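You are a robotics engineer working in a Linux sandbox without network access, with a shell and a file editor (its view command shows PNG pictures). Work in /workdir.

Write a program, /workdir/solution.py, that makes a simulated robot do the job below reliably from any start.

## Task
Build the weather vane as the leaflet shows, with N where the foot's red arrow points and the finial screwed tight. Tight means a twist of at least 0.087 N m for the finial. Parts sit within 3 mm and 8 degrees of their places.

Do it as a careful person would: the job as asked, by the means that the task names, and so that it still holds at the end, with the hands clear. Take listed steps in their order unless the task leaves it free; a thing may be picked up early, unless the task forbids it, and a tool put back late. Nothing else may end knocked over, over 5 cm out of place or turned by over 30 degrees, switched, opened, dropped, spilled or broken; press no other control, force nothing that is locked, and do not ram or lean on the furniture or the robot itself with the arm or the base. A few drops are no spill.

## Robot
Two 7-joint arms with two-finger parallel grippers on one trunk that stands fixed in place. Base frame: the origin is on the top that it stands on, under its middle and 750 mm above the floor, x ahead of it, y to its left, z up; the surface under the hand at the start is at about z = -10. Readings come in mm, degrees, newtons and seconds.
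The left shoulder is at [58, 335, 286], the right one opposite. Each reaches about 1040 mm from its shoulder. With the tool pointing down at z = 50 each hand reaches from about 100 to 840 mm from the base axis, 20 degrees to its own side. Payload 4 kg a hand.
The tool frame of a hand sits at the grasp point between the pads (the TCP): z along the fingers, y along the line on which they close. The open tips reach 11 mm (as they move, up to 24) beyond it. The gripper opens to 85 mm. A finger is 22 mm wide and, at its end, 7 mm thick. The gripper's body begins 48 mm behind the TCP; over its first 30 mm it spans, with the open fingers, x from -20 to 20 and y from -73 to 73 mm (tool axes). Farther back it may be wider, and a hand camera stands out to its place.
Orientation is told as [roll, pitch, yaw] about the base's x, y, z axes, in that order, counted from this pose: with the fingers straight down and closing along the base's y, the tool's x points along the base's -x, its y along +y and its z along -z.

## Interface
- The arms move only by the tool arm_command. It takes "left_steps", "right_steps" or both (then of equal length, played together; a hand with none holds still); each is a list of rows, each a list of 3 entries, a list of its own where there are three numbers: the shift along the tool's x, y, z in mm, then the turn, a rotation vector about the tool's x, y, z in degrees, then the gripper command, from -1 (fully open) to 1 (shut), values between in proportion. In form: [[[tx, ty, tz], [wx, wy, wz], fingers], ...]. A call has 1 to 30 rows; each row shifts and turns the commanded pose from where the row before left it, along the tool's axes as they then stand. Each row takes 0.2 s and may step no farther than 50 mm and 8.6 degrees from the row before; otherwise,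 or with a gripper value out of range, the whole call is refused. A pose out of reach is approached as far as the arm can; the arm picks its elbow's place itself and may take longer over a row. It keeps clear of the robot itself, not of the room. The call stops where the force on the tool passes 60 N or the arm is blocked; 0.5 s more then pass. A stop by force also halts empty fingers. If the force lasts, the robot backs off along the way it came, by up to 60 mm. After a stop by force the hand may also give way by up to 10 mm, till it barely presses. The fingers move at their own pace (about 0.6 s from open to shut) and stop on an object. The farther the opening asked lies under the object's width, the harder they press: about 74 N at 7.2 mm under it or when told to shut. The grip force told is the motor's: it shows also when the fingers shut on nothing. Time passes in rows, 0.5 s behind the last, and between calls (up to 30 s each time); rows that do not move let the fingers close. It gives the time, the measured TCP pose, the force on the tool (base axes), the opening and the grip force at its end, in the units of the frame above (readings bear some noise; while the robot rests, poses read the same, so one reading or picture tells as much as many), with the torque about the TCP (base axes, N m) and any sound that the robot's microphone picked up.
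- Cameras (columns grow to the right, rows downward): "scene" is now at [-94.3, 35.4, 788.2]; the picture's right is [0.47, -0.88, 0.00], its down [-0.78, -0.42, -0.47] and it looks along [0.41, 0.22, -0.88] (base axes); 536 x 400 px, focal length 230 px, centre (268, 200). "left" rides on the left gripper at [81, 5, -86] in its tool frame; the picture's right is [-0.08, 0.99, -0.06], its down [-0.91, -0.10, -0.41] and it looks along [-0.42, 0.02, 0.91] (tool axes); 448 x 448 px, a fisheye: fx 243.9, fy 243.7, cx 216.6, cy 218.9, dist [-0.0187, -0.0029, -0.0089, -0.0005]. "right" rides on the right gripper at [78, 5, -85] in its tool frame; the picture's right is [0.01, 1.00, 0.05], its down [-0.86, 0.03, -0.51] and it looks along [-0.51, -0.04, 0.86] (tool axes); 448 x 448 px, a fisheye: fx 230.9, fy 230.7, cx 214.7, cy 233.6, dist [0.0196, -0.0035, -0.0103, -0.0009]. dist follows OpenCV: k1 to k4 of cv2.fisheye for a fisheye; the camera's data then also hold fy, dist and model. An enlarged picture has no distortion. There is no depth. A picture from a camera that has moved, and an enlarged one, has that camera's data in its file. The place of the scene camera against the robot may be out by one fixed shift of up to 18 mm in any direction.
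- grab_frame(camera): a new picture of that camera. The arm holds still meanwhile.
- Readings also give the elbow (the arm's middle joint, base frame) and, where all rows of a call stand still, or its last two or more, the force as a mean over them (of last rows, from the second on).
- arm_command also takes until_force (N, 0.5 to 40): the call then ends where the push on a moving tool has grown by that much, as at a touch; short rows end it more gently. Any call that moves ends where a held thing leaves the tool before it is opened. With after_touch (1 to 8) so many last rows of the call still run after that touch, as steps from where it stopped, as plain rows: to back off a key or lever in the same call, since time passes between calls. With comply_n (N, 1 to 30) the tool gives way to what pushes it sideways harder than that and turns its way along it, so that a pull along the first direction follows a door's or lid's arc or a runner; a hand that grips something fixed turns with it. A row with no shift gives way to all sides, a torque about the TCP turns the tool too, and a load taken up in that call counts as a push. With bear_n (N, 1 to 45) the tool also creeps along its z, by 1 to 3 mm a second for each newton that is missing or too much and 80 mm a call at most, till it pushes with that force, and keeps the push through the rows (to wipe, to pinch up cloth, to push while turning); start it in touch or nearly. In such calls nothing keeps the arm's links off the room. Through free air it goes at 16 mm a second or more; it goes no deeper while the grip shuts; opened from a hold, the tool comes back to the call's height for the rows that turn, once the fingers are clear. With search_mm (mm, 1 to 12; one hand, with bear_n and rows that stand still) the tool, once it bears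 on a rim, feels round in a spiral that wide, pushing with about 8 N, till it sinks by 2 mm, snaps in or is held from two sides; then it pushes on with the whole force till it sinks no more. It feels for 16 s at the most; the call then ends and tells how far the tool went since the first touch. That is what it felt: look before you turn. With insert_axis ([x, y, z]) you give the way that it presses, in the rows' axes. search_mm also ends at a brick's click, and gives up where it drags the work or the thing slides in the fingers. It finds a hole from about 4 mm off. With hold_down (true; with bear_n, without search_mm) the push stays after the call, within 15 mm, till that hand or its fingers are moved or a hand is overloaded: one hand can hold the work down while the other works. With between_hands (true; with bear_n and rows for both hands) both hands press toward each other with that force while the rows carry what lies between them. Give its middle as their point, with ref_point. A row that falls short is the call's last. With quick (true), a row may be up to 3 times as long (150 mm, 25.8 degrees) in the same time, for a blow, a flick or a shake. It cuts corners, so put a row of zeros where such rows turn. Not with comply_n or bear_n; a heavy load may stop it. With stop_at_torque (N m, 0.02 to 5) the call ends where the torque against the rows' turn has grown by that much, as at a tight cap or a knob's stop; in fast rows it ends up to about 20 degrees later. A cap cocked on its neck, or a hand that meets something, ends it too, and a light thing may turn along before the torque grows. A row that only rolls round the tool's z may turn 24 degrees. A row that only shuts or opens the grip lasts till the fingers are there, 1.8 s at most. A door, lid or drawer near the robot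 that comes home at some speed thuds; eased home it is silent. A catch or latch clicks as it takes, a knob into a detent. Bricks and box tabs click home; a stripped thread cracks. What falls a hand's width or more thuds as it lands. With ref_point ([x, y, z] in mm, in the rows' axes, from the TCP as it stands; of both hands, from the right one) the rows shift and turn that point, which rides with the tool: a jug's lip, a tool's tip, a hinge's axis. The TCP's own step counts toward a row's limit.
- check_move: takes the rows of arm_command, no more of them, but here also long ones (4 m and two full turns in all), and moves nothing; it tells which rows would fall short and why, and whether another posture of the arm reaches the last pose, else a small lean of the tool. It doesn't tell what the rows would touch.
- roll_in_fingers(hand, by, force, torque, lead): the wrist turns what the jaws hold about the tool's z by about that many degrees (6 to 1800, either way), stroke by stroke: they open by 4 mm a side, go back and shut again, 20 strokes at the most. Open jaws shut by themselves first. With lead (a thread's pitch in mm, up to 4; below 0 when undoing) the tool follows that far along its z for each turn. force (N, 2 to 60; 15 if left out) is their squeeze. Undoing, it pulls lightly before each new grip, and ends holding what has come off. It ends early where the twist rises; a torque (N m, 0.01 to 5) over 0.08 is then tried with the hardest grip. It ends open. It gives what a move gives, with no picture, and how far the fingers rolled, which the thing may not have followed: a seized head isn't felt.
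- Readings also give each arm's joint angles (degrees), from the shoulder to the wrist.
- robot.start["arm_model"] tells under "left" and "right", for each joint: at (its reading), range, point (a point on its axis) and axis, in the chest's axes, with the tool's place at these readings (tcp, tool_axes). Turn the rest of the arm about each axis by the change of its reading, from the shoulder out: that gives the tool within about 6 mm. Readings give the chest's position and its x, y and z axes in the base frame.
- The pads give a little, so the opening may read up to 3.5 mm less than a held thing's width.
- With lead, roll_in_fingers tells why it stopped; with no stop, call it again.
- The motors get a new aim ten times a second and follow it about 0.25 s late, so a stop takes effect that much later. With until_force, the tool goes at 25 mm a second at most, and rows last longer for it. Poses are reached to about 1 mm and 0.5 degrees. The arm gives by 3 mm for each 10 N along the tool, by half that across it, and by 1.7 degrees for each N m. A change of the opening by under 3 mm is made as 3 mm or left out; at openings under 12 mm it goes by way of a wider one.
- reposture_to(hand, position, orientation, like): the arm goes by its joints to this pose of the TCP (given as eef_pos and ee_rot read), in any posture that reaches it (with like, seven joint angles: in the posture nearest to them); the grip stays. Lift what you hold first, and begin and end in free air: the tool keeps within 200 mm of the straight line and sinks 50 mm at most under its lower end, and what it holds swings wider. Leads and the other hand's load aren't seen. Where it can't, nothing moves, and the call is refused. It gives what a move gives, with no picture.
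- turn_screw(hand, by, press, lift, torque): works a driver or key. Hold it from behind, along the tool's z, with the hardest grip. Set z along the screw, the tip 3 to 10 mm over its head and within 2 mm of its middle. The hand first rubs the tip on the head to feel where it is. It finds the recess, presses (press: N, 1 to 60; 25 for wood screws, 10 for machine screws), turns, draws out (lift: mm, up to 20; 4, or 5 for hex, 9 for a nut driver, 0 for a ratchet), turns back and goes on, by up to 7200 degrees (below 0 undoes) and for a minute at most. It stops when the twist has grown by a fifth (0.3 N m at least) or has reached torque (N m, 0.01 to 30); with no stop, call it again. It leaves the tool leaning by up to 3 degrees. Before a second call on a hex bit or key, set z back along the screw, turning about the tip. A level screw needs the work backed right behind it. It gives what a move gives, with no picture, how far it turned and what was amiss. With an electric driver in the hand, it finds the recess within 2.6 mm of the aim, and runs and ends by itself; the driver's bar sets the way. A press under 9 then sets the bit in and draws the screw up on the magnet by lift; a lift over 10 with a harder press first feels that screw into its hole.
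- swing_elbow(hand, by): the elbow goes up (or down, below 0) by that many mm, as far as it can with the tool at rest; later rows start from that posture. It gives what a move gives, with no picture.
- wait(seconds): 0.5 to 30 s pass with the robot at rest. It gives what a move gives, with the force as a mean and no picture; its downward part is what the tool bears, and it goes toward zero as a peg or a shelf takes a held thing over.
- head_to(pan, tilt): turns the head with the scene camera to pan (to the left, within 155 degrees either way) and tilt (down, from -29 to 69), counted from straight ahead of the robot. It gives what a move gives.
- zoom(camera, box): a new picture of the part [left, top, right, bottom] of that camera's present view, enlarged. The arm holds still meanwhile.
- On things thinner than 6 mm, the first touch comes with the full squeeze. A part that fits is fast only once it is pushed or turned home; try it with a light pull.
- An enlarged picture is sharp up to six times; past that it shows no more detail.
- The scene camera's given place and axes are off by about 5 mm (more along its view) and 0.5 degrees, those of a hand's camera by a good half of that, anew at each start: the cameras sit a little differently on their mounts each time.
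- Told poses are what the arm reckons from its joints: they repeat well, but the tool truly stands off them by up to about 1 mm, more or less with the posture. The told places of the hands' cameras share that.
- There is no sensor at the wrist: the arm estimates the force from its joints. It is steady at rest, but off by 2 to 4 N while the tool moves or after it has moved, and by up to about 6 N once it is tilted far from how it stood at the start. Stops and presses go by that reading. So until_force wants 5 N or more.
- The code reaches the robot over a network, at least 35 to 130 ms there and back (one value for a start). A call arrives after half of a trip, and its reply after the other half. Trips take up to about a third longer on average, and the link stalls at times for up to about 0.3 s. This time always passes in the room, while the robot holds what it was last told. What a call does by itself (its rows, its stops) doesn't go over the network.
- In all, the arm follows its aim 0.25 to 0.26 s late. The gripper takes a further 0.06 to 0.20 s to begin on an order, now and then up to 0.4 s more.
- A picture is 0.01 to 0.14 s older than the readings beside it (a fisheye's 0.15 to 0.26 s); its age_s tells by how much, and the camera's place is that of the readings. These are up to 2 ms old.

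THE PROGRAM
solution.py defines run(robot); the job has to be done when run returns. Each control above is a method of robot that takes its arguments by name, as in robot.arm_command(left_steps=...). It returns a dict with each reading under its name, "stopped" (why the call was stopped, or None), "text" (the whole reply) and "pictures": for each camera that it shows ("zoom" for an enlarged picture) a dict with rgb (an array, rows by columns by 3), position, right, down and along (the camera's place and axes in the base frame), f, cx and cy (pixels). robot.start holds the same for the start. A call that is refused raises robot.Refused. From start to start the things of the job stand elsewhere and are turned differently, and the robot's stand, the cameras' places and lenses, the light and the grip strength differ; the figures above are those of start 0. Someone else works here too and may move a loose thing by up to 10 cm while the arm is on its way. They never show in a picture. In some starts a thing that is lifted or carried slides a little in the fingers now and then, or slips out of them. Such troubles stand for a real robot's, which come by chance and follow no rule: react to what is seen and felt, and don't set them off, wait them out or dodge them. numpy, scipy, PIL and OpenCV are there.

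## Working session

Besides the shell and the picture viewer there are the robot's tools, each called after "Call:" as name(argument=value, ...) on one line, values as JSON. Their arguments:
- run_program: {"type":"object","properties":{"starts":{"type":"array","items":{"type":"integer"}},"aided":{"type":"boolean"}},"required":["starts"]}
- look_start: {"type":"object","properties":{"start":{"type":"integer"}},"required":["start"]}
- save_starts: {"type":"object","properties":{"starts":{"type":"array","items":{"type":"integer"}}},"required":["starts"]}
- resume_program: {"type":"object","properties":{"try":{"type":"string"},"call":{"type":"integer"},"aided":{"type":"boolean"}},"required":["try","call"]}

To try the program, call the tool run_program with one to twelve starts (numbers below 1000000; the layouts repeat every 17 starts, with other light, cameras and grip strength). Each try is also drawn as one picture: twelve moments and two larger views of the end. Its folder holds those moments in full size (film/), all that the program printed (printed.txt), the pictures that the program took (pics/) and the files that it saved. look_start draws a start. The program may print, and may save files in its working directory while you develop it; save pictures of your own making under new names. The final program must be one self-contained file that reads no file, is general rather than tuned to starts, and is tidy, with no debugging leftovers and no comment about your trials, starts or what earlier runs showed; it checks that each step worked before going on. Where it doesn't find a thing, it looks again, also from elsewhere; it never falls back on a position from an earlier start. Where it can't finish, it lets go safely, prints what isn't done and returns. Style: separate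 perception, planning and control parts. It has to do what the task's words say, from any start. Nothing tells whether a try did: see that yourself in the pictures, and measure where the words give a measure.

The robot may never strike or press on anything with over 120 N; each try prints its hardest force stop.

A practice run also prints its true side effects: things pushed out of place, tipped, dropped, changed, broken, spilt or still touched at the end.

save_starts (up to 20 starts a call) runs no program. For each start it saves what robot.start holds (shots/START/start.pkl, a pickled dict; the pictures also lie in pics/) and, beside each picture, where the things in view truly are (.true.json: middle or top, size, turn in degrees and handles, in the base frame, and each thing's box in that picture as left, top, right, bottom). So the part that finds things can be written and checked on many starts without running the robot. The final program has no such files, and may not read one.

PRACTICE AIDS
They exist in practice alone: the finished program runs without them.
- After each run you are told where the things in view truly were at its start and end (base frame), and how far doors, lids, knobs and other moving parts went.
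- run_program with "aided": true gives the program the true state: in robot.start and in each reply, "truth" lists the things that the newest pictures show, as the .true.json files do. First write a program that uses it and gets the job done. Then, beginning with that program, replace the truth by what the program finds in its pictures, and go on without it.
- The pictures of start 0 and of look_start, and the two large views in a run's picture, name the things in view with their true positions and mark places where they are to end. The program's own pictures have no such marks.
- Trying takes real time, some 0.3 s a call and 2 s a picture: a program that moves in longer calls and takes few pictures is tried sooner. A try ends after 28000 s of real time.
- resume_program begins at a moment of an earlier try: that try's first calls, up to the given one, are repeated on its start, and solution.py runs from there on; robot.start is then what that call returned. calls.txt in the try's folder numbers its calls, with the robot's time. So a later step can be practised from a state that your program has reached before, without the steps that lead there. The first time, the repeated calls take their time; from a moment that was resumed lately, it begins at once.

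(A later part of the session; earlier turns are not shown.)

View /tmp/m.png

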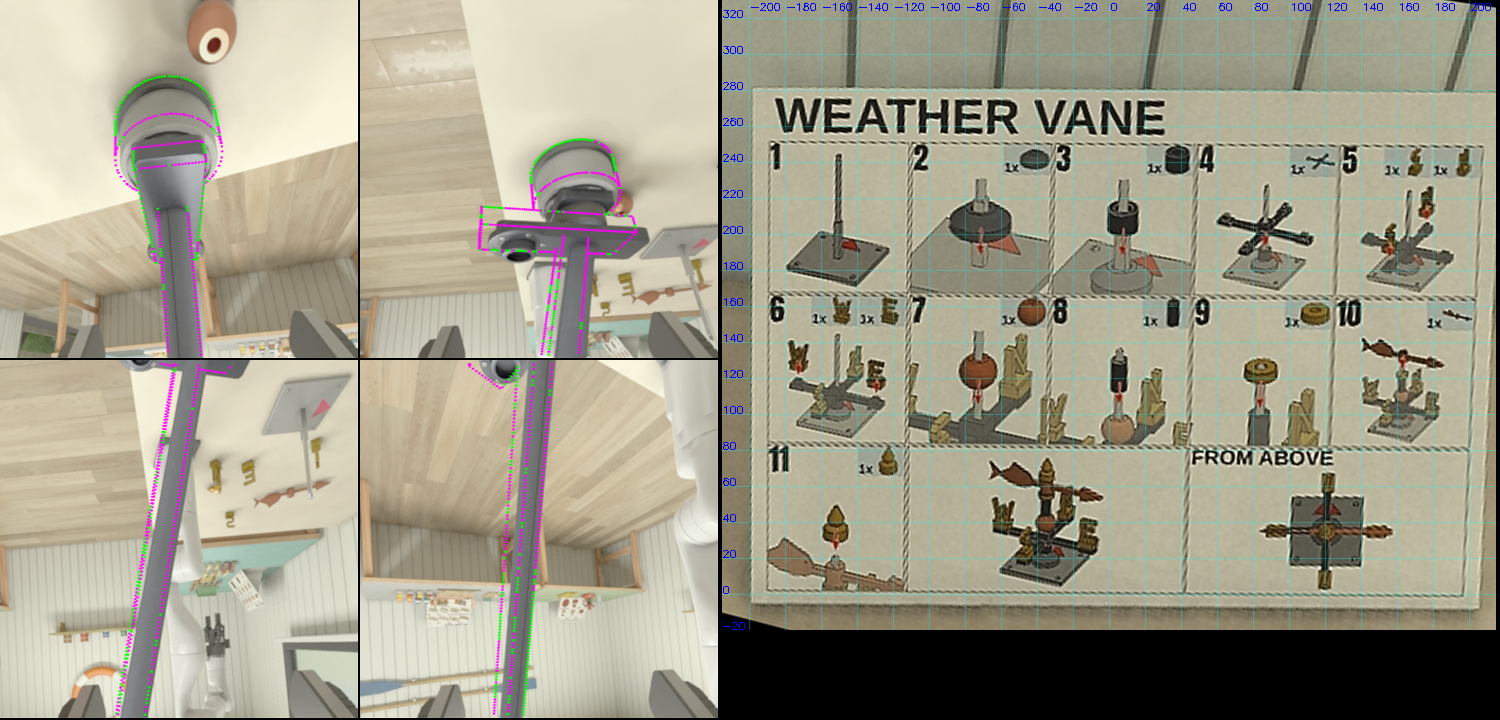

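```bash
cd /workdir && ls -la . src dev runs && wc -l src/* dev/*.py && cat src/a_geometry.py src/b_shapes.py
```

```text
.:
total 56
drwxr-xr-x  8 agent agent  4096 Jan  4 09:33 .
drwxr-xr-x 22 root  root   4096 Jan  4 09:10 ..
drwxr-xr-x  2 agent agent  4096 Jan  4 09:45 dev
drwxr-xr-x  2 agent agent  4096 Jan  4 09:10 pics
drwxr-xr-x  8 agent agent  4096 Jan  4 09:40 runs
drwxr-xr-x 39 agent agent  4096 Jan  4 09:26 shots
-rw-r--r--  1 agent agent 23826 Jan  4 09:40 solution.py
drwxr-xr-x  2 agent agent  4096 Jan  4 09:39 src
drwxr-xr-x  3 agent agent  4096 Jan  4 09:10 start0

dev:
total 60372
drwxr-xr-x 2 agent agent     4096 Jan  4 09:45 .
drwxr-xr-x 8 agent agent     4096 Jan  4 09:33 ..
-rw-r--r-- 1 agent agent     5727 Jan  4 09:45 bundle.py
-rw-r--r-- 1 agent agent     2509 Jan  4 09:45 bundle5.pkl
-rw-r--r-- 1 agent agent      244 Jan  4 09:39 common.py
-rw-r--r-- 1 agent agent     2588 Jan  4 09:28 explore.py
-rw-r--r-- 1 agent agent     3426 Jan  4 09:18 lib0.py
-rw-r--r-- 1 agent agent      446 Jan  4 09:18 mont.py
-rw-r--r-- 1 agent agent     2300 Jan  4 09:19 rect.py
-rw-r--r-- 1 agent agent 28327888 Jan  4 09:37 views5.pkl
-rw-r--r-- 1 agent agent 33446756 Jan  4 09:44 views5b.pkl
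-rw-r--r-- 1 agent agent      875 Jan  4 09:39 viz.py

runs:
total 32
drwxr-xr-x 8 agent agent 4096 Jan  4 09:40 .
drwxr-xr-x 8 agent agent 4096 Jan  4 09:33 ..
drwxr-xr-x 3 agent agent 4096 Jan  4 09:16 002_start1
drwxr-xr-x 4 agent agent 4096 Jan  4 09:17 003_start2
drwxr-xr-x 4 agent agent 4096 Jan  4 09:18 004_start0
drwxr-xr-x 4 agent agent 4096 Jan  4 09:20 005_start2
drwxr-xr-x 4 agent agent 4096 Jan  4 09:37 007_start5
drwxr-xr-x 4 agent agent 4096 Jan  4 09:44 008_start5

src:
total 44
drwxr-xr-x 2 agent agent  4096 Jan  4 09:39 .
drwxr-xr-x 8 agent agent  4096 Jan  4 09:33 ..
-rw-r--r-- 1 agent agent  2892 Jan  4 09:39 a_geometry.py
-rw-r--r-- 1 agent agent 10153 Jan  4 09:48 b_shapes.py
-rw-r--r-- 1 agent agent  6104 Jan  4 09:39 c1_fit.py
-rw-r--r-- 1 agent agent 11365 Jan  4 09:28 d1_kinematics.py
   88 src/a_geometry.py
  192 src/b_shapes.py
  109 src/c1_fit.py
  216 src/d1_kinematics.py
   78 dev/bundle.py
    5 dev/common.py
   42 dev/explore.py
   65 dev/lib0.py
   11 dev/mont.py
   41 dev/rect.py
   14 dev/viz.py
  861 total
"""Builds the weather vane of the leaflet with two arms and their hand cameras.

Lengths are in mm, angles in degrees, poses are 4 x 4 matrices in the base frame.
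The file has five parts: geometry, shapes, perception, planning and control.
"""
import heapq
import itertools
from collections import namedtuple
from functools import lru_cache

import cv2
import numpy as np
from scipy.spatial import ConvexHull
from scipy.spatial.transform import Rotation

# =============================================================================
# Geometry
# =============================================================================

X, Y, Z = np.eye(3)
TOOL_DOWN = np.diag([-1.0, 1.0, -1.0, 1.0])
inverse = np.linalg.inv


def length(vectors):
    return np.sqrt(np.einsum("...i,...i", vectors, vectors))


def unit(vectors):
    return vectors / np.maximum(length(vectors), 1e-9)[..., None]


def turn(axis, degrees):
    """The pose (or poses) turned about a unit axis through the origin."""
    angle = np.radians(degrees)[..., None, None]
    cross = np.zeros((4, 4))
    cross[:3, :3] = [[0, -axis[2], axis[1]], [axis[2], 0, -axis[0]], [-axis[1], axis[0], 0]]
    return np.eye(4) + np.sin(angle) * cross + (1 - np.cos(angle)) * (cross @ cross)


def shift(offset):
    """The pose (or poses) shifted by an offset."""
    offset = np.asarray(offset, float)
    pose = np.tile(np.eye(4), offset.shape[:-1] + (1, 1))
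    pose[..., :3, 3] = offset
    return pose


def placed(pose, points):
    """Points given in a pose's axes, told in the axes that the pose is given in."""
    return points @ np.swapaxes(pose[..., :3, :3], -1, -2) + pose[..., None, :3, 3]


def nudged(pose, step):
    """The pose shifted by step[:3] and turned about its own origin by the vector step[3:]."""
    result = pose.copy()
    result[:3, :3] = Rotation.from_rotvec(step[3:6], degrees=True).as_matrix() @ pose[:3, :3]
    result[:3, 3] += step[:3]
    return result


def step_between(start, end):
    """The step that nudges one pose (or each of many) onto another."""
    rotation = end[..., :3, :3] @ np.swapaxes(start[..., :3, :3], -1, -2)
    return np.concatenate([end[..., :3, 3] - start[..., :3, 3],
                           Rotation.from_matrix(rotation).as_rotvec(degrees=True)], -1)


def between(start, end, stride, swing):
    """Poses along the straight way to `end`, at most `stride` and `swing` apart."""
    step = step_between(start, end)
    count = int(max(1, np.ceil(length(step[:3]) / stride), np.ceil(length(step[3:]) / swing)))
    return [nudged(start, step * (i + 1) / count) for i in range(count)]


def raised(pose, height):
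    return shift(height * Z) @ pose


def heading(pose):
    return np.degrees(np.arctan2(pose[1, 0], pose[0, 0]))


def lean(pose):
    """The angle between a pose's z and the vertical."""
    return np.degrees(np.arccos(np.clip(pose[..., 2, 2], -1, 1)))


# =============================================================================
# Shapes
# =============================================================================

class Shape:
    """A body made of convex pieces, with closed lines (rims of holes, paint) marked on it."""

    def __init__(self, pieces, marks=()):
        self.pieces, self.marks = [np.asarray(p, float) for p in pieces], list(marks)
        self.corners = np.concatenate(self.pieces)
        self.middle = (self.corners.min(0) + self.corners.max(0)) / 2
        self.radius = length(self.corners - self.middle).max()
        planes, ends, sides, owners = [], [], [], []
        for index, piece in enumerate(self.pieces):
            hull = ConvexHull(piece)
            planes.append(np.unique(hull.equations.round(5), axis=0))
            for face, corner in np.ndindex(len(hull.simplices), 3):
                other = hull.neighbors[face, corner]
                normals = hull.equations[[face, other], :3]
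                if face < other and normals[0] @ normals[1] < 0.9999:
                    ends.append(piece[np.delete(hull.simplices[face], corner)])
                    sides.append(normals)
                    owners.append(index)
        for line, normal in self.marks:
            ends += list(zip(line, np.roll(line, 1, 0)))
            sides += [(normal, normal)] * len(line)
            owners += [-1] * len(line)
        self.planes, self.first_planes = np.concatenate(planes), np.cumsum([0] + [len(p) for p in planes[:-1]])
        self.ends, self.sides, self.owners = np.array(ends), np.array(sides), np.array(owners)
        self.sharp = ((self.sides[:, 0] * self.sides[:, 1]).sum(1) < 0.5) | (self.owners < 0)

    def scaled(self, scale):
        return Shape([p * scale for p in self.pieces], [(line * scale, normal) for line, normal in self.marks])

    def hides(self, points, eye):
        """Which of the points lie behind or within the body, seen from the eye."""
        at_point = points @ self.planes[:, :3].T + self.planes[:, 3] + 0.02
        at_eye = self.planes[:, :3] @ eye + self.planes[:, 3] + 0.02
        crossing = at_point / (at_point - at_eye + 1e-12)
        enter = np.where(at_point > 0, np.where(at_eye > 0, 2, crossing), 0)
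        leave = np.where((at_point <= 0) & (at_eye > 0), crossing, 1)
        return (np.maximum.reduceat(enter, self.first_planes, 1)
                < np.minimum.reduceat(leave, self.first_planes, 1)).any(1)

    def edges(self, eye, spacing):
        """Points along the edges that show from the eye, their directions, and which are outline."""
        facing = (self.sides * (eye - self.ends[:, :1])).sum(2) > 0
        outline = facing[:, 0] != facing[:, 1]
        shown = np.flatnonzero(outline | (self.sharp & facing.all(1)))
        spans = self.ends[shown, 1] - self.ends[shown, 0]
        run = np.append(0, np.cumsum(length(np.cross(spans, unit(eye - self.middle)))))
        where = np.interp(np.arange(spacing / 2, run[-1], spacing), run, range(len(run)))
        edge, share = where.astype(int), where[:, None] % 1
        points, owners = self.ends[shown[edge], 0] + share * spans[edge], self.owners[shown[edge]]
        within = np.maximum.reduceat(points @ self.planes[:, :3].T + self.planes[:, 3], self.first_planes, 1) < 0.01
        keep = ((within.sum(1) < 2) | (owners < 0)) & ~self.hides(points, eye)
        return points[keep], unit(spans[edge])[keep], outline[shown[edge]][keep]


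def block(xs, ys, zs):
    return np.array(list(itertools.product(xs, ys, zs)), float)


def slab(outline, thickness):
    """A convex outline in x and z, made thick along y."""
    return np.array([(x, y, z) for x, z in outline for y in (-thickness / 2, thickness / 2)], float)


def circle(radius, z, count=32):
    angles = (np.arange(count) + 0.5) * 2 * np.pi / count
    return np.column_stack([radius * np.cos(angles), radius * np.sin(angles), np.full(count, z)])


def lathe(*profile):
    return np.concatenate([circle(radius, z) for radius, z in profile])


def bore(radius, height, count=32):
    return [(circle(radius, height, count), Z), (circle(radius, 0, count), -Z)]


def tube(radius, height, bevel=0.7):
    return lathe((radius - bevel, 0), (radius, bevel), (radius, height - bevel), (radius - bevel, height))


def letter(*strokes):
    return Shape([block((-14, 14), (-9.9, 9.9), (0, 12.3)), block((-15.9, 15.9), (-9.9, 9.9), (12.3, 16))]
                 + [slab(stroke, 8) for stroke in strokes])


def bar(left, right, low, high):
    return list(itertools.product((left, right), (low, high)))


def fourfold(*pieces):
    return [placed(turn(Z, angle), piece) for angle in (0, 90, 180, 270) for piece in pieces]


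PLATE, SQUARE_TOP, THREAD_FOOT, SPINDLE_TOP = 8.0, 73.0, 184.0, 194.3
TENON_RADIUS, TENON_FOOT, TENON_TOP = 85.0, 10.0, 21.0
ARROW = np.array([(-24, 30, PLATE), (24, 30, PLATE), (0, 58, PLATE)])

# The kit at its nominal size; the size of the kit at hand is measured on its foot.
# The foot's y points north. A letter reads along its x.
SHAPES = {
    "foot": Shape([np.concatenate([block((-60, 60), (-60, 60), (1.3, PLATE - 1.3)),
                                   block((-58.7, 58.7), (-58.7, 58.7), (0, PLATE))]),
                   block((-5, 5), (-5, 5), (PLATE, SQUARE_TOP)), lathe((4, SQUARE_TOP), (4, THREAD_FOOT)),
                   lathe((3.7, THREAD_FOOT), (3.7, SPINDLE_TOP - 1.3), (2.9, SPINDLE_TOP))], [(ARROW, Z)]),
    "arrow": Shape([np.concatenate([ARROW, ARROW - 0.1 * Z])]),
    "rain cone": Shape([lathe((26, 0), (26, 9), (13, 20))], bore(7.6, 20) + [(circle(13, 20), Z)]),
    "short sleeve": Shape([tube(13, 22)], bore(7.5, 22)),
    "compass cross": Shape([block((-13, 13), (-13, 13), (0, 26))] + fourfold(
        block((13, 71.2), (-5.8, 5.8), (0.2, TENON_FOOT)), block((71.2, 98.9), (-9.8, 9.8), (0.2, TENON_FOOT)),
        np.concatenate([block((78, 92), (-4, 4), (TENON_FOOT, TENON_TOP - 1)),
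                        block((79, 91), (-3, 3), (TENON_TOP,))])), bore(7.6, 26, 4)),
    "N": letter(bar(-16, -9, 16, 56), bar(9, 16, 16, 56), [(-9, 44), (-9, 56), (9, 28), (9, 16)]),
    "E": letter(bar(-15, -8, 16, 56), bar(-8, 15, 16, 23), bar(-8, 10, 32.5, 39.5), bar(-8, 15, 49, 56)),
    "S": letter(*[[(s * x, 36 + s * z) for x, z in stroke] for s in (1, -1) for stroke in (
        [(-15, 13), (-9, 20), (15, 20), (15, 13)], bar(-15, -8, 3.5, 13))],
        [(-15, 39.5), (9, 39.5), (15, 32.5), (-9, 32.5)]),
    "W": letter(*[[(s * x, z) for x, z in stroke] for s in (1, -1) for stroke in (
        [(5, 16), (12, 16), (20, 56), (13.5, 56)], [(0, 33), (5, 16), (7.76, 29), (3.3, 46), (0, 46)])]),
    "copper ball": Shape([lathe(*[(np.sqrt(18 ** 2 - z ** 2), z + 15) for z in np.linspace(-15, 15, 9)])],
                         bore(4.55, 30) + bore(9.95, 30)),
    "long sleeve": Shape([tube(9, 40)], bore(4.55, 40)),
    "bearing ring": Shape([tube(14, 10)], bore(4.55, 10)),
    "fish vane": Shape([tube(11, 26), block((-30, 70), (-3.6, 3.6), (9.3, 16.5)),
                        slab([(70, 0), (70, 26), (110, 13)], 10),
                        slab([(-94, 13), (-72, 3), (-50, 0), (-34, 3), (-26, 14), (-34, 29), (-74, 30), (-94, 19)], 2),
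                        slab([(-74, 30), (-66, 46), (-34, 29)], 2),
                        slab([(-94, 19), (-112, 36), (-106, 16), (-94, 16)], 2),
                        slab([(-94, 13), (-112, 0), (-106, 16), (-94, 16)], 2)], bore(4.55, 26)),
    "finial": Shape([lathe((13.2, 0), (14, 0.8), (14, 13.6), (7, 18)),
                     lathe((7, 18), (9.8, 25), (8.8, 27.7), (2, 42))], [(circle(4.4, 0), -Z)]),
}
LETTERS = ("N", "E", "S", "W")
TUBES = ("short sleeve", "copper ball", "long sleeve", "bearing ring")
ROUND = TUBES + ("rain cone", "finial")

# The leaflet's steps in their order: the part, what carries it, and its place on that.
STEPS = {
    "rain cone": ("foot", shift(8 * Z)),
    "short sleeve": ("foot", shift(28 * Z)),
    "compass cross": ("foot", shift(50 * Z)),
    "S": ("compass cross", shift((0, -TENON_RADIUS, TENON_FOOT)) @ turn(Z, 90)),
    "N": ("compass cross", shift((0, TENON_RADIUS, TENON_FOOT)) @ turn(Z, 90)),
    "W": ("compass cross", shift((-TENON_RADIUS, 0, TENON_FOOT))),
    "E": ("compass cross", shift((TENON_RADIUS, 0, TENON_FOOT))),
    "copper ball": ("foot", shift(76 * Z)),
    "long sleeve": ("foot", shift(106 * Z)),
    "bearing ring": ("foot", shift(146 * Z)),
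    "fish vane": ("foot", shift(156 * Z)),
    "finial": ("foot", shift(THREAD_FOOT * Z)),
}


def symmetries(name):
    """The turns that leave a part as it was."""
    stride = 15 if name in ROUND else {"compass cross": 90, "W": 180}.get(name, 360)
    return turn(Z, np.arange(0, 360, stride))


def resting_turns(name):
    """The ways in which a part can lie on the table, upright first."""
    if name in LETTERS:
        edge = {"N": 90, "W": 84}.get(name, 91)
        return [np.eye(4), turn(X, 98.5), turn(X, -98.5), turn(Y, edge), turn(Y, -edge), turn(X, 180)]
    if name in TUBES:
        return [np.eye(4), turn(Y, 90)]
    return [np.eye(4)] + {"finial": [turn(Y, 109)], "fish vane": [turn(X, 90), turn(X, -90)],
                          "rain cone": [turn(Y, 180), turn(Y, 90)], "compass cross": [turn(Y, 180)]}.get(name, [])


def tip_reach(gap):
    """How far the fingertips stand beyond the TCP at this opening."""
    return np.sqrt(57.15 ** 2 - (gap / 2 - 4.9) ** 2) - 32.3


@lru_cache(maxsize=None)
def hand_shape(gap):
    """The hand, a little larger than life: what it may hide from a camera."""
    tip, side = tip_reach(gap), gap / 2
    half = [np.concatenate([block((-12, 12), (side - 0.8, side + 8.5), (tip + 1,)),
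                            block((-13, 13), (side - 0.8, side + 17), (tip - 16, tip - 40))]),
            np.concatenate([block((-21, 21), (side - 1, side + 33), (tip - 36, tip - 52)),
                            block((-21, 21), (2, 58 + side * 0.4), (-75, -100))])]
    return Shape(half + [piece * [1, -1, 1] for piece in half] + [
        block((-19, 19), (-40, 40), (-46, -105)), lathe((45, -100), (48, -350)),
        block((-59, -33), (-19, 19), (-82, -122)), block((30, 88), (-48, 48), (-138, -190))])
```

```bash
cd /workdir && cat src/c1_fit.py src/d1_kinematics.py
```

```text
# =============================================================================
# Perception
# =============================================================================

class Picture:
    """A picture with its camera; `correction` is the camera's true pose in its told one."""

    def __init__(self, data, correction=np.eye(4)):
        self.rgb = np.asarray(data["rgb"], np.float32)
        self.size = np.array(self.rgb.shape[1::-1])
        self.told = shift(data["position"])
        self.told[:3, :3] = Rotation.from_matrix(
            np.column_stack([data["right"], data["down"], data["along"]])).as_matrix()
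        self.pose = self.told @ correction
        self.focal = np.array([data["f"], data.get("fy", data["f"])])
        self.centre = np.array([data["cx"], data["cy"]]) - 0.5
        self.distortion = np.append(1, data["dist"])[::-1] if data.get("model") == "fisheye" else None
        self.blurred = {}

    def project(self, points, pose=np.eye(4)):
        local = placed(inverse(self.pose) @ pose, points)
        if self.distortion is None:
            return local[..., :2] / np.maximum(local[..., 2:], 1) * self.focal + self.centre
        angle = np.arctan2(length(local[..., :2]), local[..., 2])[..., None]
        bent = angle * np.polyval(self.distortion, np.minimum(angle, 1.2) ** 2)
        return unit(local[..., :2]) * bent * self.focal + self.centre

    def shows(self, pixels, border=0):
        return ((pixels > border) & (pixels < self.size - 1 - border)).all(-1)

    def sample(self, pixels, blur):
        blur = round(blur, 1)
        if blur not in self.blurred:
            self.blurred[blur] = cv2.GaussianBlur(self.rgb, (0, 0), blur)
        return cv2.remap(self.blurred[blur], pixels.astype(np.float32), None, cv2.INTER_CUBIC,
                         borderMode=cv2.BORDER_REPLICATE)

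    def grain(self, point):
        """The size of a pixel at that point."""
        return max((point - self.pose[:3, 3]) @ self.pose[:3, 2], 20) / self.focal[0]


Match = namedtuple("Match", "points pixels normals offsets strength outline grain")
# One body in one picture. `pose_of` gives its pose from the unknowns; `covers` are (shape, pose) before it.
Sight = namedtuple("Sight", "picture shape pose_of covers", defaults=[()])


def match_edges(picture, shape, pose, covers, search):
    """Finds the picture's edge next to each point on the body's edges, within `search` mm."""
    eye = picture.pose[None, :3, 3]
    grain = picture.grain(placed(pose, shape.middle[None])[0])
    points, directions, outline = shape.edges(placed(inverse(pose), eye)[0], max(4 * grain, 0.8))
    pixels = picture.project(points, pose)
    keep = picture.shows(pixels, 4)
    for cover, cover_pose in covers:
        to_cover = inverse(cover_pose)
        keep[keep] = ~cover.hides(placed(to_cover @ pose, points[keep]), placed(to_cover, eye)[0])
    points, pixels, outline = points[keep], pixels[keep], outline[keep]
    if not len(points):
        return Match(points, pixels, pixels, np.zeros(0), np.zeros(0), outline, grain)
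    along = unit(picture.project(points + 0.1 * directions[keep], pose) - pixels)
    normals = along[:, ::-1] * [1, -1]
    stride = max(search / grain, 4) / 10
    steps = np.arange(-12, 13)
    across = pixels[:, None] + (steps * stride)[:, None] * normals[:, None]
    colours = sum(picture.sample(across + side * along[:, None], max(0.7, 0.6 * stride)) for side in (-2, 0, 2)) / 3
    slope = length(colours[:, 2:] - colours[:, :-2]) / min(2 * stride, 2.5)
    before, at, after = slope[:, :-2], slope[:, 1:-1], slope[:, 2:]
    contrast = np.maximum(at - 0.8, 0) / (colours[:, 2:-2].mean(2) + 40)
    strength = np.where((at >= before) & (at > after), contrast / (contrast + 0.05), 0)
    best = np.arange(len(points)), np.argmax(strength * np.exp(-(steps[2:-2] / 11) ** 2), 1)
    peak = np.clip((after - before)[best] / (2 * (2 * at - after - before)[best] + 1e-6), -1, 1)
    return Match(points, pixels, normals, (best[1] - 10 + peak) * stride, strength[best], outline, grain)


def support(matches, tolerance=0.4):
    """The share of the bodies' edges that the pictures show in place; outlines count most."""
    found = sum(((np.abs(m.offsets) < max(1.2, tolerance / m.grain)) * np.minimum(1, m.strength / 0.35))
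                @ np.where(m.outline, 1, 0.3) for m in matches)
    return found / (sum(np.where(m.outline, 1, 0.3).sum() for m in matches) + 5)


def fit(sights, spread, searches=(3, 2, 1.2, 0.8), start=None):
    """The unknowns that lay the bodies' edges on those in the pictures, and the last matches.

    `spread` tells how far from zero each unknown is likely to be.
    """
    spread = np.asarray(spread, float)
    values = np.zeros(len(spread)) if start is None else np.array(start, float)
    free = np.flatnonzero(spread)
    for search in searches:
        misses, rates, weights, widths = [], [], [], []
        for picture, shape, pose_of, covers in sights:
            match = match_edges(picture, shape, pose_of(values), covers, search)
            moved = picture.project(match.points, np.array([pose_of(values + 0.01 * e) for e in np.eye(len(spread))[free]]))
            rates.append(((moved - match.pixels) * match.normals).sum(2).T * match.grain / 0.01)
            misses.append(match.offsets * match.grain)
            weights.append(match.strength * np.where(match.outline, 1, 0.5) / (0.5 + 2 * match.grain) ** 2)
            widths.append(np.full(len(match.points), max(search / 3, match.grain)))
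        misses, rates, weights, widths = map(np.concatenate, (misses, rates, weights, widths))
        step = np.zeros(len(free))
        for leniency in (4, 2, 1, 1, 1):
            trust = weights / (1 + ((misses - rates @ step) / (leniency * widths)) ** 2) ** 2
            step = np.linalg.solve(rates.T * trust @ rates + np.diag(spread[free] ** -2),
                                   rates.T * trust @ misses - values[free] / spread[free] ** 2)
        values[free] += step
    return values, [match_edges(s.picture, s.shape, s.pose_of(values), s.covers, searches[-1]) for s in sights]


# =============================================================================
# Planning
# =============================================================================

Solid = namedtuple("Solid", "pose half radius")   # a box, grown all round by a radius

JOINT_MARGIN = 4.0
ROUTE_CLEARANCE = 25.0
ARM_CLEARANCE = 12.0


def capsule(start, end, radius):
    start, end = np.asarray(start, float), np.asarray(end, float)
    pose = shift((start + end) / 2)
    pose[:3, :3] = Rotation.align_vectors(unit(end - start), Z)[0].as_matrix()
    return Solid(pose, length(end - start) / 2 * Z, radius)


def box(pose, low, high, radius=0.0):
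    low, high = np.asarray(low, float), np.asarray(high, float)
    return Solid(pose @ shift((low + high) / 2), (high - low) / 2 - radius, radius)


MAST = [capsule((-50, 0, -20), (-50, 0, 40), 55), capsule((-55, 0, 80), (-130, 0, 760), 30),
        box(np.eye(4), (-185, -40, 70), (25, 40, 115), 10), capsule((-130, 0, 780), (-130, 0, 860), 110)]


def clearance(centres, radii, solids):
    """How far each set of spheres keeps from the solids; centres is (sets, spheres, 3)."""
    result = np.full(len(centres), 60.0)
    middle = centres.mean(1)
    spread = (length(centres - middle[:, None]) + radii).max(1)

    def distance(points, solid):
        local = (points - solid.pose[:3, 3]) @ solid.pose[:3, :3]
        return length(np.maximum(np.abs(local) - solid.half, 0)) - solid.radius

    for solid in solids:
        near = distance(middle, solid) - spread < result
        if near.any():
            result[near] = np.minimum(result[near], (distance(centres[near], solid) - radii).min(1))
    return result


@lru_cache(maxsize=None)
def hand_spheres(gap):
    """Spheres (x, y, z, radius) that cover the hand at this opening, in the tool frame."""
    tip, side = tip_reach(gap), gap / 2
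    half = [(x, side + 3.5 + back / 14, tip - back, 4.5 + back / 14)
            for x in (-6.5, 0, 6.5) for back in (5, 12, 20, 29)]
    half += [(x, side + 13, tip - 42, 12) for x in (-8, 8)]
    half += [(x, (side + 22) * (1 - t) + (44 + side * 0.4) * t, (tip - 50) * (1 - t) - (62 + side * 0.5) * t, 12)
             for x in (-5, 5) for t in (0, 0.33, 0.67, 1)]
    half += [(x, y, z, 13) for x in (-8, 8) for y, z in ((8, -60), (26, -62), (12, -82), (32, -82))]
    half += [(-46, 7, z, 14) for z in (-94, -112)] + [(-52, 12, -89, 7)]
    half += [(62, 25, -163, 28)]
    spheres = half + [(x, -y, z, r) for x, y, z, r in half]
    spheres += [(0, 0, z, 42) for z in (-122, -150)] + [(0, 0, z, 45) for z in (-185, -220, -255)]
    spheres += [(0, 0, -305, 55), (55, 3, -116, 14), (84, 5, -100, 23), (62, 0, -163, 28)]
    return np.array(spheres, float)


class Arm:
    """One arm's kinematics. Postures are rows of seven joint angles."""

    SWIVELS = (0, 25, -25, 50, -50, 75, -75)

    def __init__(self, model, chest):
        self.limits = np.array(model["range"], float).T
        self.points = placed(chest, np.array(model["point"], float))
        self.axes = unit(np.array(model["axis"], float) @ chest[:3, :3].T)
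        self.tool = shift(model["tcp"])
        self.tool[:3, :3] = Rotation.from_matrix(np.transpose(model["tool_axes"])).as_matrix()
        self.tool = chest @ self.tool
        self.points, self.axes, self.tool = (a[0] for a in self.chain(-np.array([model["at"]])))
        self.signs = np.sign(self.axes[range(7), [2, 1, 2, 1, 2, 1, 2]])
        self.shoulder = np.append(self.points[0, :2], self.points[1, 2])
        self.upper, self.fore, self.hand = np.diff(np.append(self.points[1::2, 2], self.tool[2, 3]))
        foot = self.shoulder * [1, 1, 0]
        self.column = [capsule(foot, self.shoulder, 48), box(shift(foot), (-52, -52, -20), (52, 52, 5))]

    def chain(self, postures):
        """Each posture's joint points, joint axes and tool pose."""
        link = np.tile(np.eye(4), (len(postures), 1, 1))
        points, axes = [], []
        for point, axis, angle in zip(self.points, self.axes, postures.T):
            points.append(link[:, :3, :3] @ point + link[:, :3, 3])
            axes.append(link[:, :3, :3] @ axis)
            joint = turn(axis, angle)
            joint[:, :3, 3] = point - joint[:, :3, :3] @ point
            link = link @ joint
        return np.stack(points, 1), np.stack(axes, 1), link @ self.tool

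    def margin(self, postures):
        """The angle left to the nearest joint stop; a nearly straight elbow counts as one."""
        room = np.minimum(postures - self.limits[0], self.limits[1] - postures).min(-1)
        return np.minimum(room, postures[..., 3] - 14)

    def follow(self, postures, tools, rounds=4):
        """The postures that reach the tool poses by the least change, and their misses."""
        weights = np.array([1, 1, 1, 5, 5, 5.0])
        for _ in range(rounds):
            points, axes, now = self.chain(postures)
            miss = step_between(now, tools) * weights
            rates = np.concatenate([np.radians(np.cross(axes, now[:, None, :3, 3] - points)), axes], 2) * weights
            gram = np.swapaxes(rates, 1, 2) @ rates + 0.01 * np.eye(6)
            postures = postures + np.clip(rates @ np.linalg.solve(gram, miss[..., None]), -20, 20)[..., 0]
        return postures, length(miss)

    def solve(self, tools, swivel):
        """Postures for tool poses with the elbow swivelled from its top place, for both wrist flips.

        The few mm by which the joints' axes miss one another are left out. NaN is out of reach.
        """
        span = tools[:, :3, 3] - self.hand * tools[:, :3, 2] - self.shoulder
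        distance, along = length(span), unit(span)
        cosine = (distance ** 2 - self.upper ** 2 - self.fore ** 2) / (2 * self.upper * self.fore)
        bend = np.arccos(np.where(np.abs(cosine) < 1, cosine, np.nan))
        rise = np.arctan2(self.fore * np.sin(bend), self.upper + self.fore * np.cos(bend))[:, None]
        up = unit(Z - along * along[:, 2:])
        out = np.cos(np.radians(swivel)) * up + np.sin(np.radians(swivel)) * np.cross(along, up)
        upper, hinge = np.cos(rise) * along + np.sin(rise) * out, np.cross(out, along)
        upper_axes = np.stack([np.cross(hinge, upper), hinge, upper], 2)
        fore_axes = upper_axes @ turn(Y, np.degrees(bend))[:, :3, :3]

        def both_zyz(r):
            angles = np.degrees(np.stack([np.arctan2(r[:, 1, 2], r[:, 0, 2]), np.arccos(np.clip(r[:, 2, 2], -1, 1)),
                                          np.arctan2(r[:, 2, 1], -r[:, 2, 0])], 1))
            return angles, (angles * [1, -1, 1] + [360, 180, 360]) % 360 - 180

        plain, flipped = both_zyz(upper_axes)
        shoulder = np.where(np.abs(plain[:, 2:]) < 110, plain, flipped)
        wrists = both_zyz(np.swapaxes(fore_axes, 1, 2) @ tools[:, :3, :3] @ self.tool[:3, :3].T)
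        return [np.column_stack([shoulder, np.degrees(bend), wrist]) * self.signs for wrist in wrists]

    def solids(self, posture):
        """The arm as an obstacle for the other one."""
        points, _, tool = (a[0] for a in self.chain(posture[None]))
        return self.column + [capsule(points[1], points[3], 60), capsule(points[3], points[5], 55),
                              box(tool, (-60, -75, -350), (105, 75, 25), 30)]

    def link_clearance(self, postures, solids):
        """How far the upper arm and forearm keep from the solids, and the hand from the upper arm."""
        points, _, tool = self.chain(postures)
        share = np.linspace(0.15, 1, 7)[:, None]
        upper, fore = (points[:, [a]] * (1 - share) + points[:, [b]] * share for a, b in ((1, 3), (3, 5)))
        hand = placed(tool, np.array([[0, 0, -20], [0, 35, -70], [0, -35, -70], [65, 0, -105], [45, 0, -165.0]]))
        inner = length(hand[:, :, None] - upper[:, None]).min((1, 2)) - 92
        return np.minimum(inner, clearance(np.concatenate([upper, fore], 1), np.repeat([58, 50], 7), solids))

    def reach(self, tools, solids, near=None):
        """The best posture for each tool pose and what it costs (infinite: there is none)."""
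        best, costs = np.zeros((len(tools), 7)), np.full(len(tools), np.inf)
        for swivel in self.SWIVELS:
            todo = np.flatnonzero(costs > abs(swivel) / 25)
            for postures in self.solve(tools[todo], swivel):
                margin = self.margin(postures)
                cost = abs(swivel) / 25 + np.maximum(0, 20 - margin) / 8
                if near is not None:
                    cost += np.abs(postures - near).max(1) / 200
                good = np.flatnonzero((margin > JOINT_MARGIN) & (cost < costs[todo]))
                if len(good):
                    good = good[self.link_clearance(postures[good], solids) > ARM_CLEARANCE]
                    best[todo[good]], costs[todo[good]] = postures[good], cost[good]
        return best, costs

    def room(self, postures, spheres, solids, floor):
        """How far the whole arm, with these spheres on its tool, keeps from solids and floor."""
        centres = placed(self.chain(postures)[2], spheres[:, :3])
        return np.minimum.reduce([clearance(centres, spheres[:, 3], solids + self.column),
                                  self.link_clearance(postures, solids),
                                  (centres[..., 2] - spheres[:, 3]).min(1) - floor])

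    def route(self, start, end, spheres, solids, floor):
        """Postures that lead clear of everything from start to end, or None."""
        def room(postures):
            return self.room(postures, spheres, solids, floor)

        ends = np.array([start, end])
        tight = room(ends) - 2

        def is_free(a, b):
            way = np.linspace(a, b, int(np.abs(b - a).max() / 2) + 2)
            needed = (tight + np.abs(way[:, None] - ends).max(2) / 2).min(1)
            return np.all(room(way) > np.minimum(needed, ROUTE_CLEARANCE))

        def lifted(posture, height):
            return self.follow(posture[None], raised(self.chain(posture[None])[2], height), 6)[0][0]

        chance = np.random.default_rng(0)
        stops = [start, end] + [lifted(q, height) for q in (start, end, ends.mean(0)) for height in (70, 160, 280)]
        known = {}
        for spread in (15, 30, 45, 60, 80):
            nodes = np.array(stops)
            usable = (self.margin(nodes) > JOINT_MARGIN) & (room(nodes) > min(ROUTE_CLEARANCE, tight.min() + 2))
            usable[:2] = True
            gaps = np.abs(nodes[:, None] - nodes).max(2) + 0.2 * length(nodes[:, None] - nodes) + 15
            queue, reached = [(0.0, 0.0, (0,))], set()
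            while queue:
                _, cost, path = heapq.heappop(queue)
                if path[-1] in reached:
                    continue
                if len(path) > 1 and path[-2:] not in known:
                    known[path[-2:]] = is_free(nodes[path[-2]], nodes[path[-1]])
                if not known.get(path[-2:], True):
                    continue
                if path[-1] == 1:
                    return nodes[list(path[1:])]
                reached.add(path[-1])
                for node in set(np.flatnonzero(usable)) - reached:
                    total = cost + gaps[path[-1], node]
                    heapq.heappush(queue, (total + gaps[node, 1] * (node != 1), total, path + (node,)))
            stops += list(start + chance.random((25, 1)) * (end - start) + chance.normal(0, spread, (25, 7)))
        return None
```

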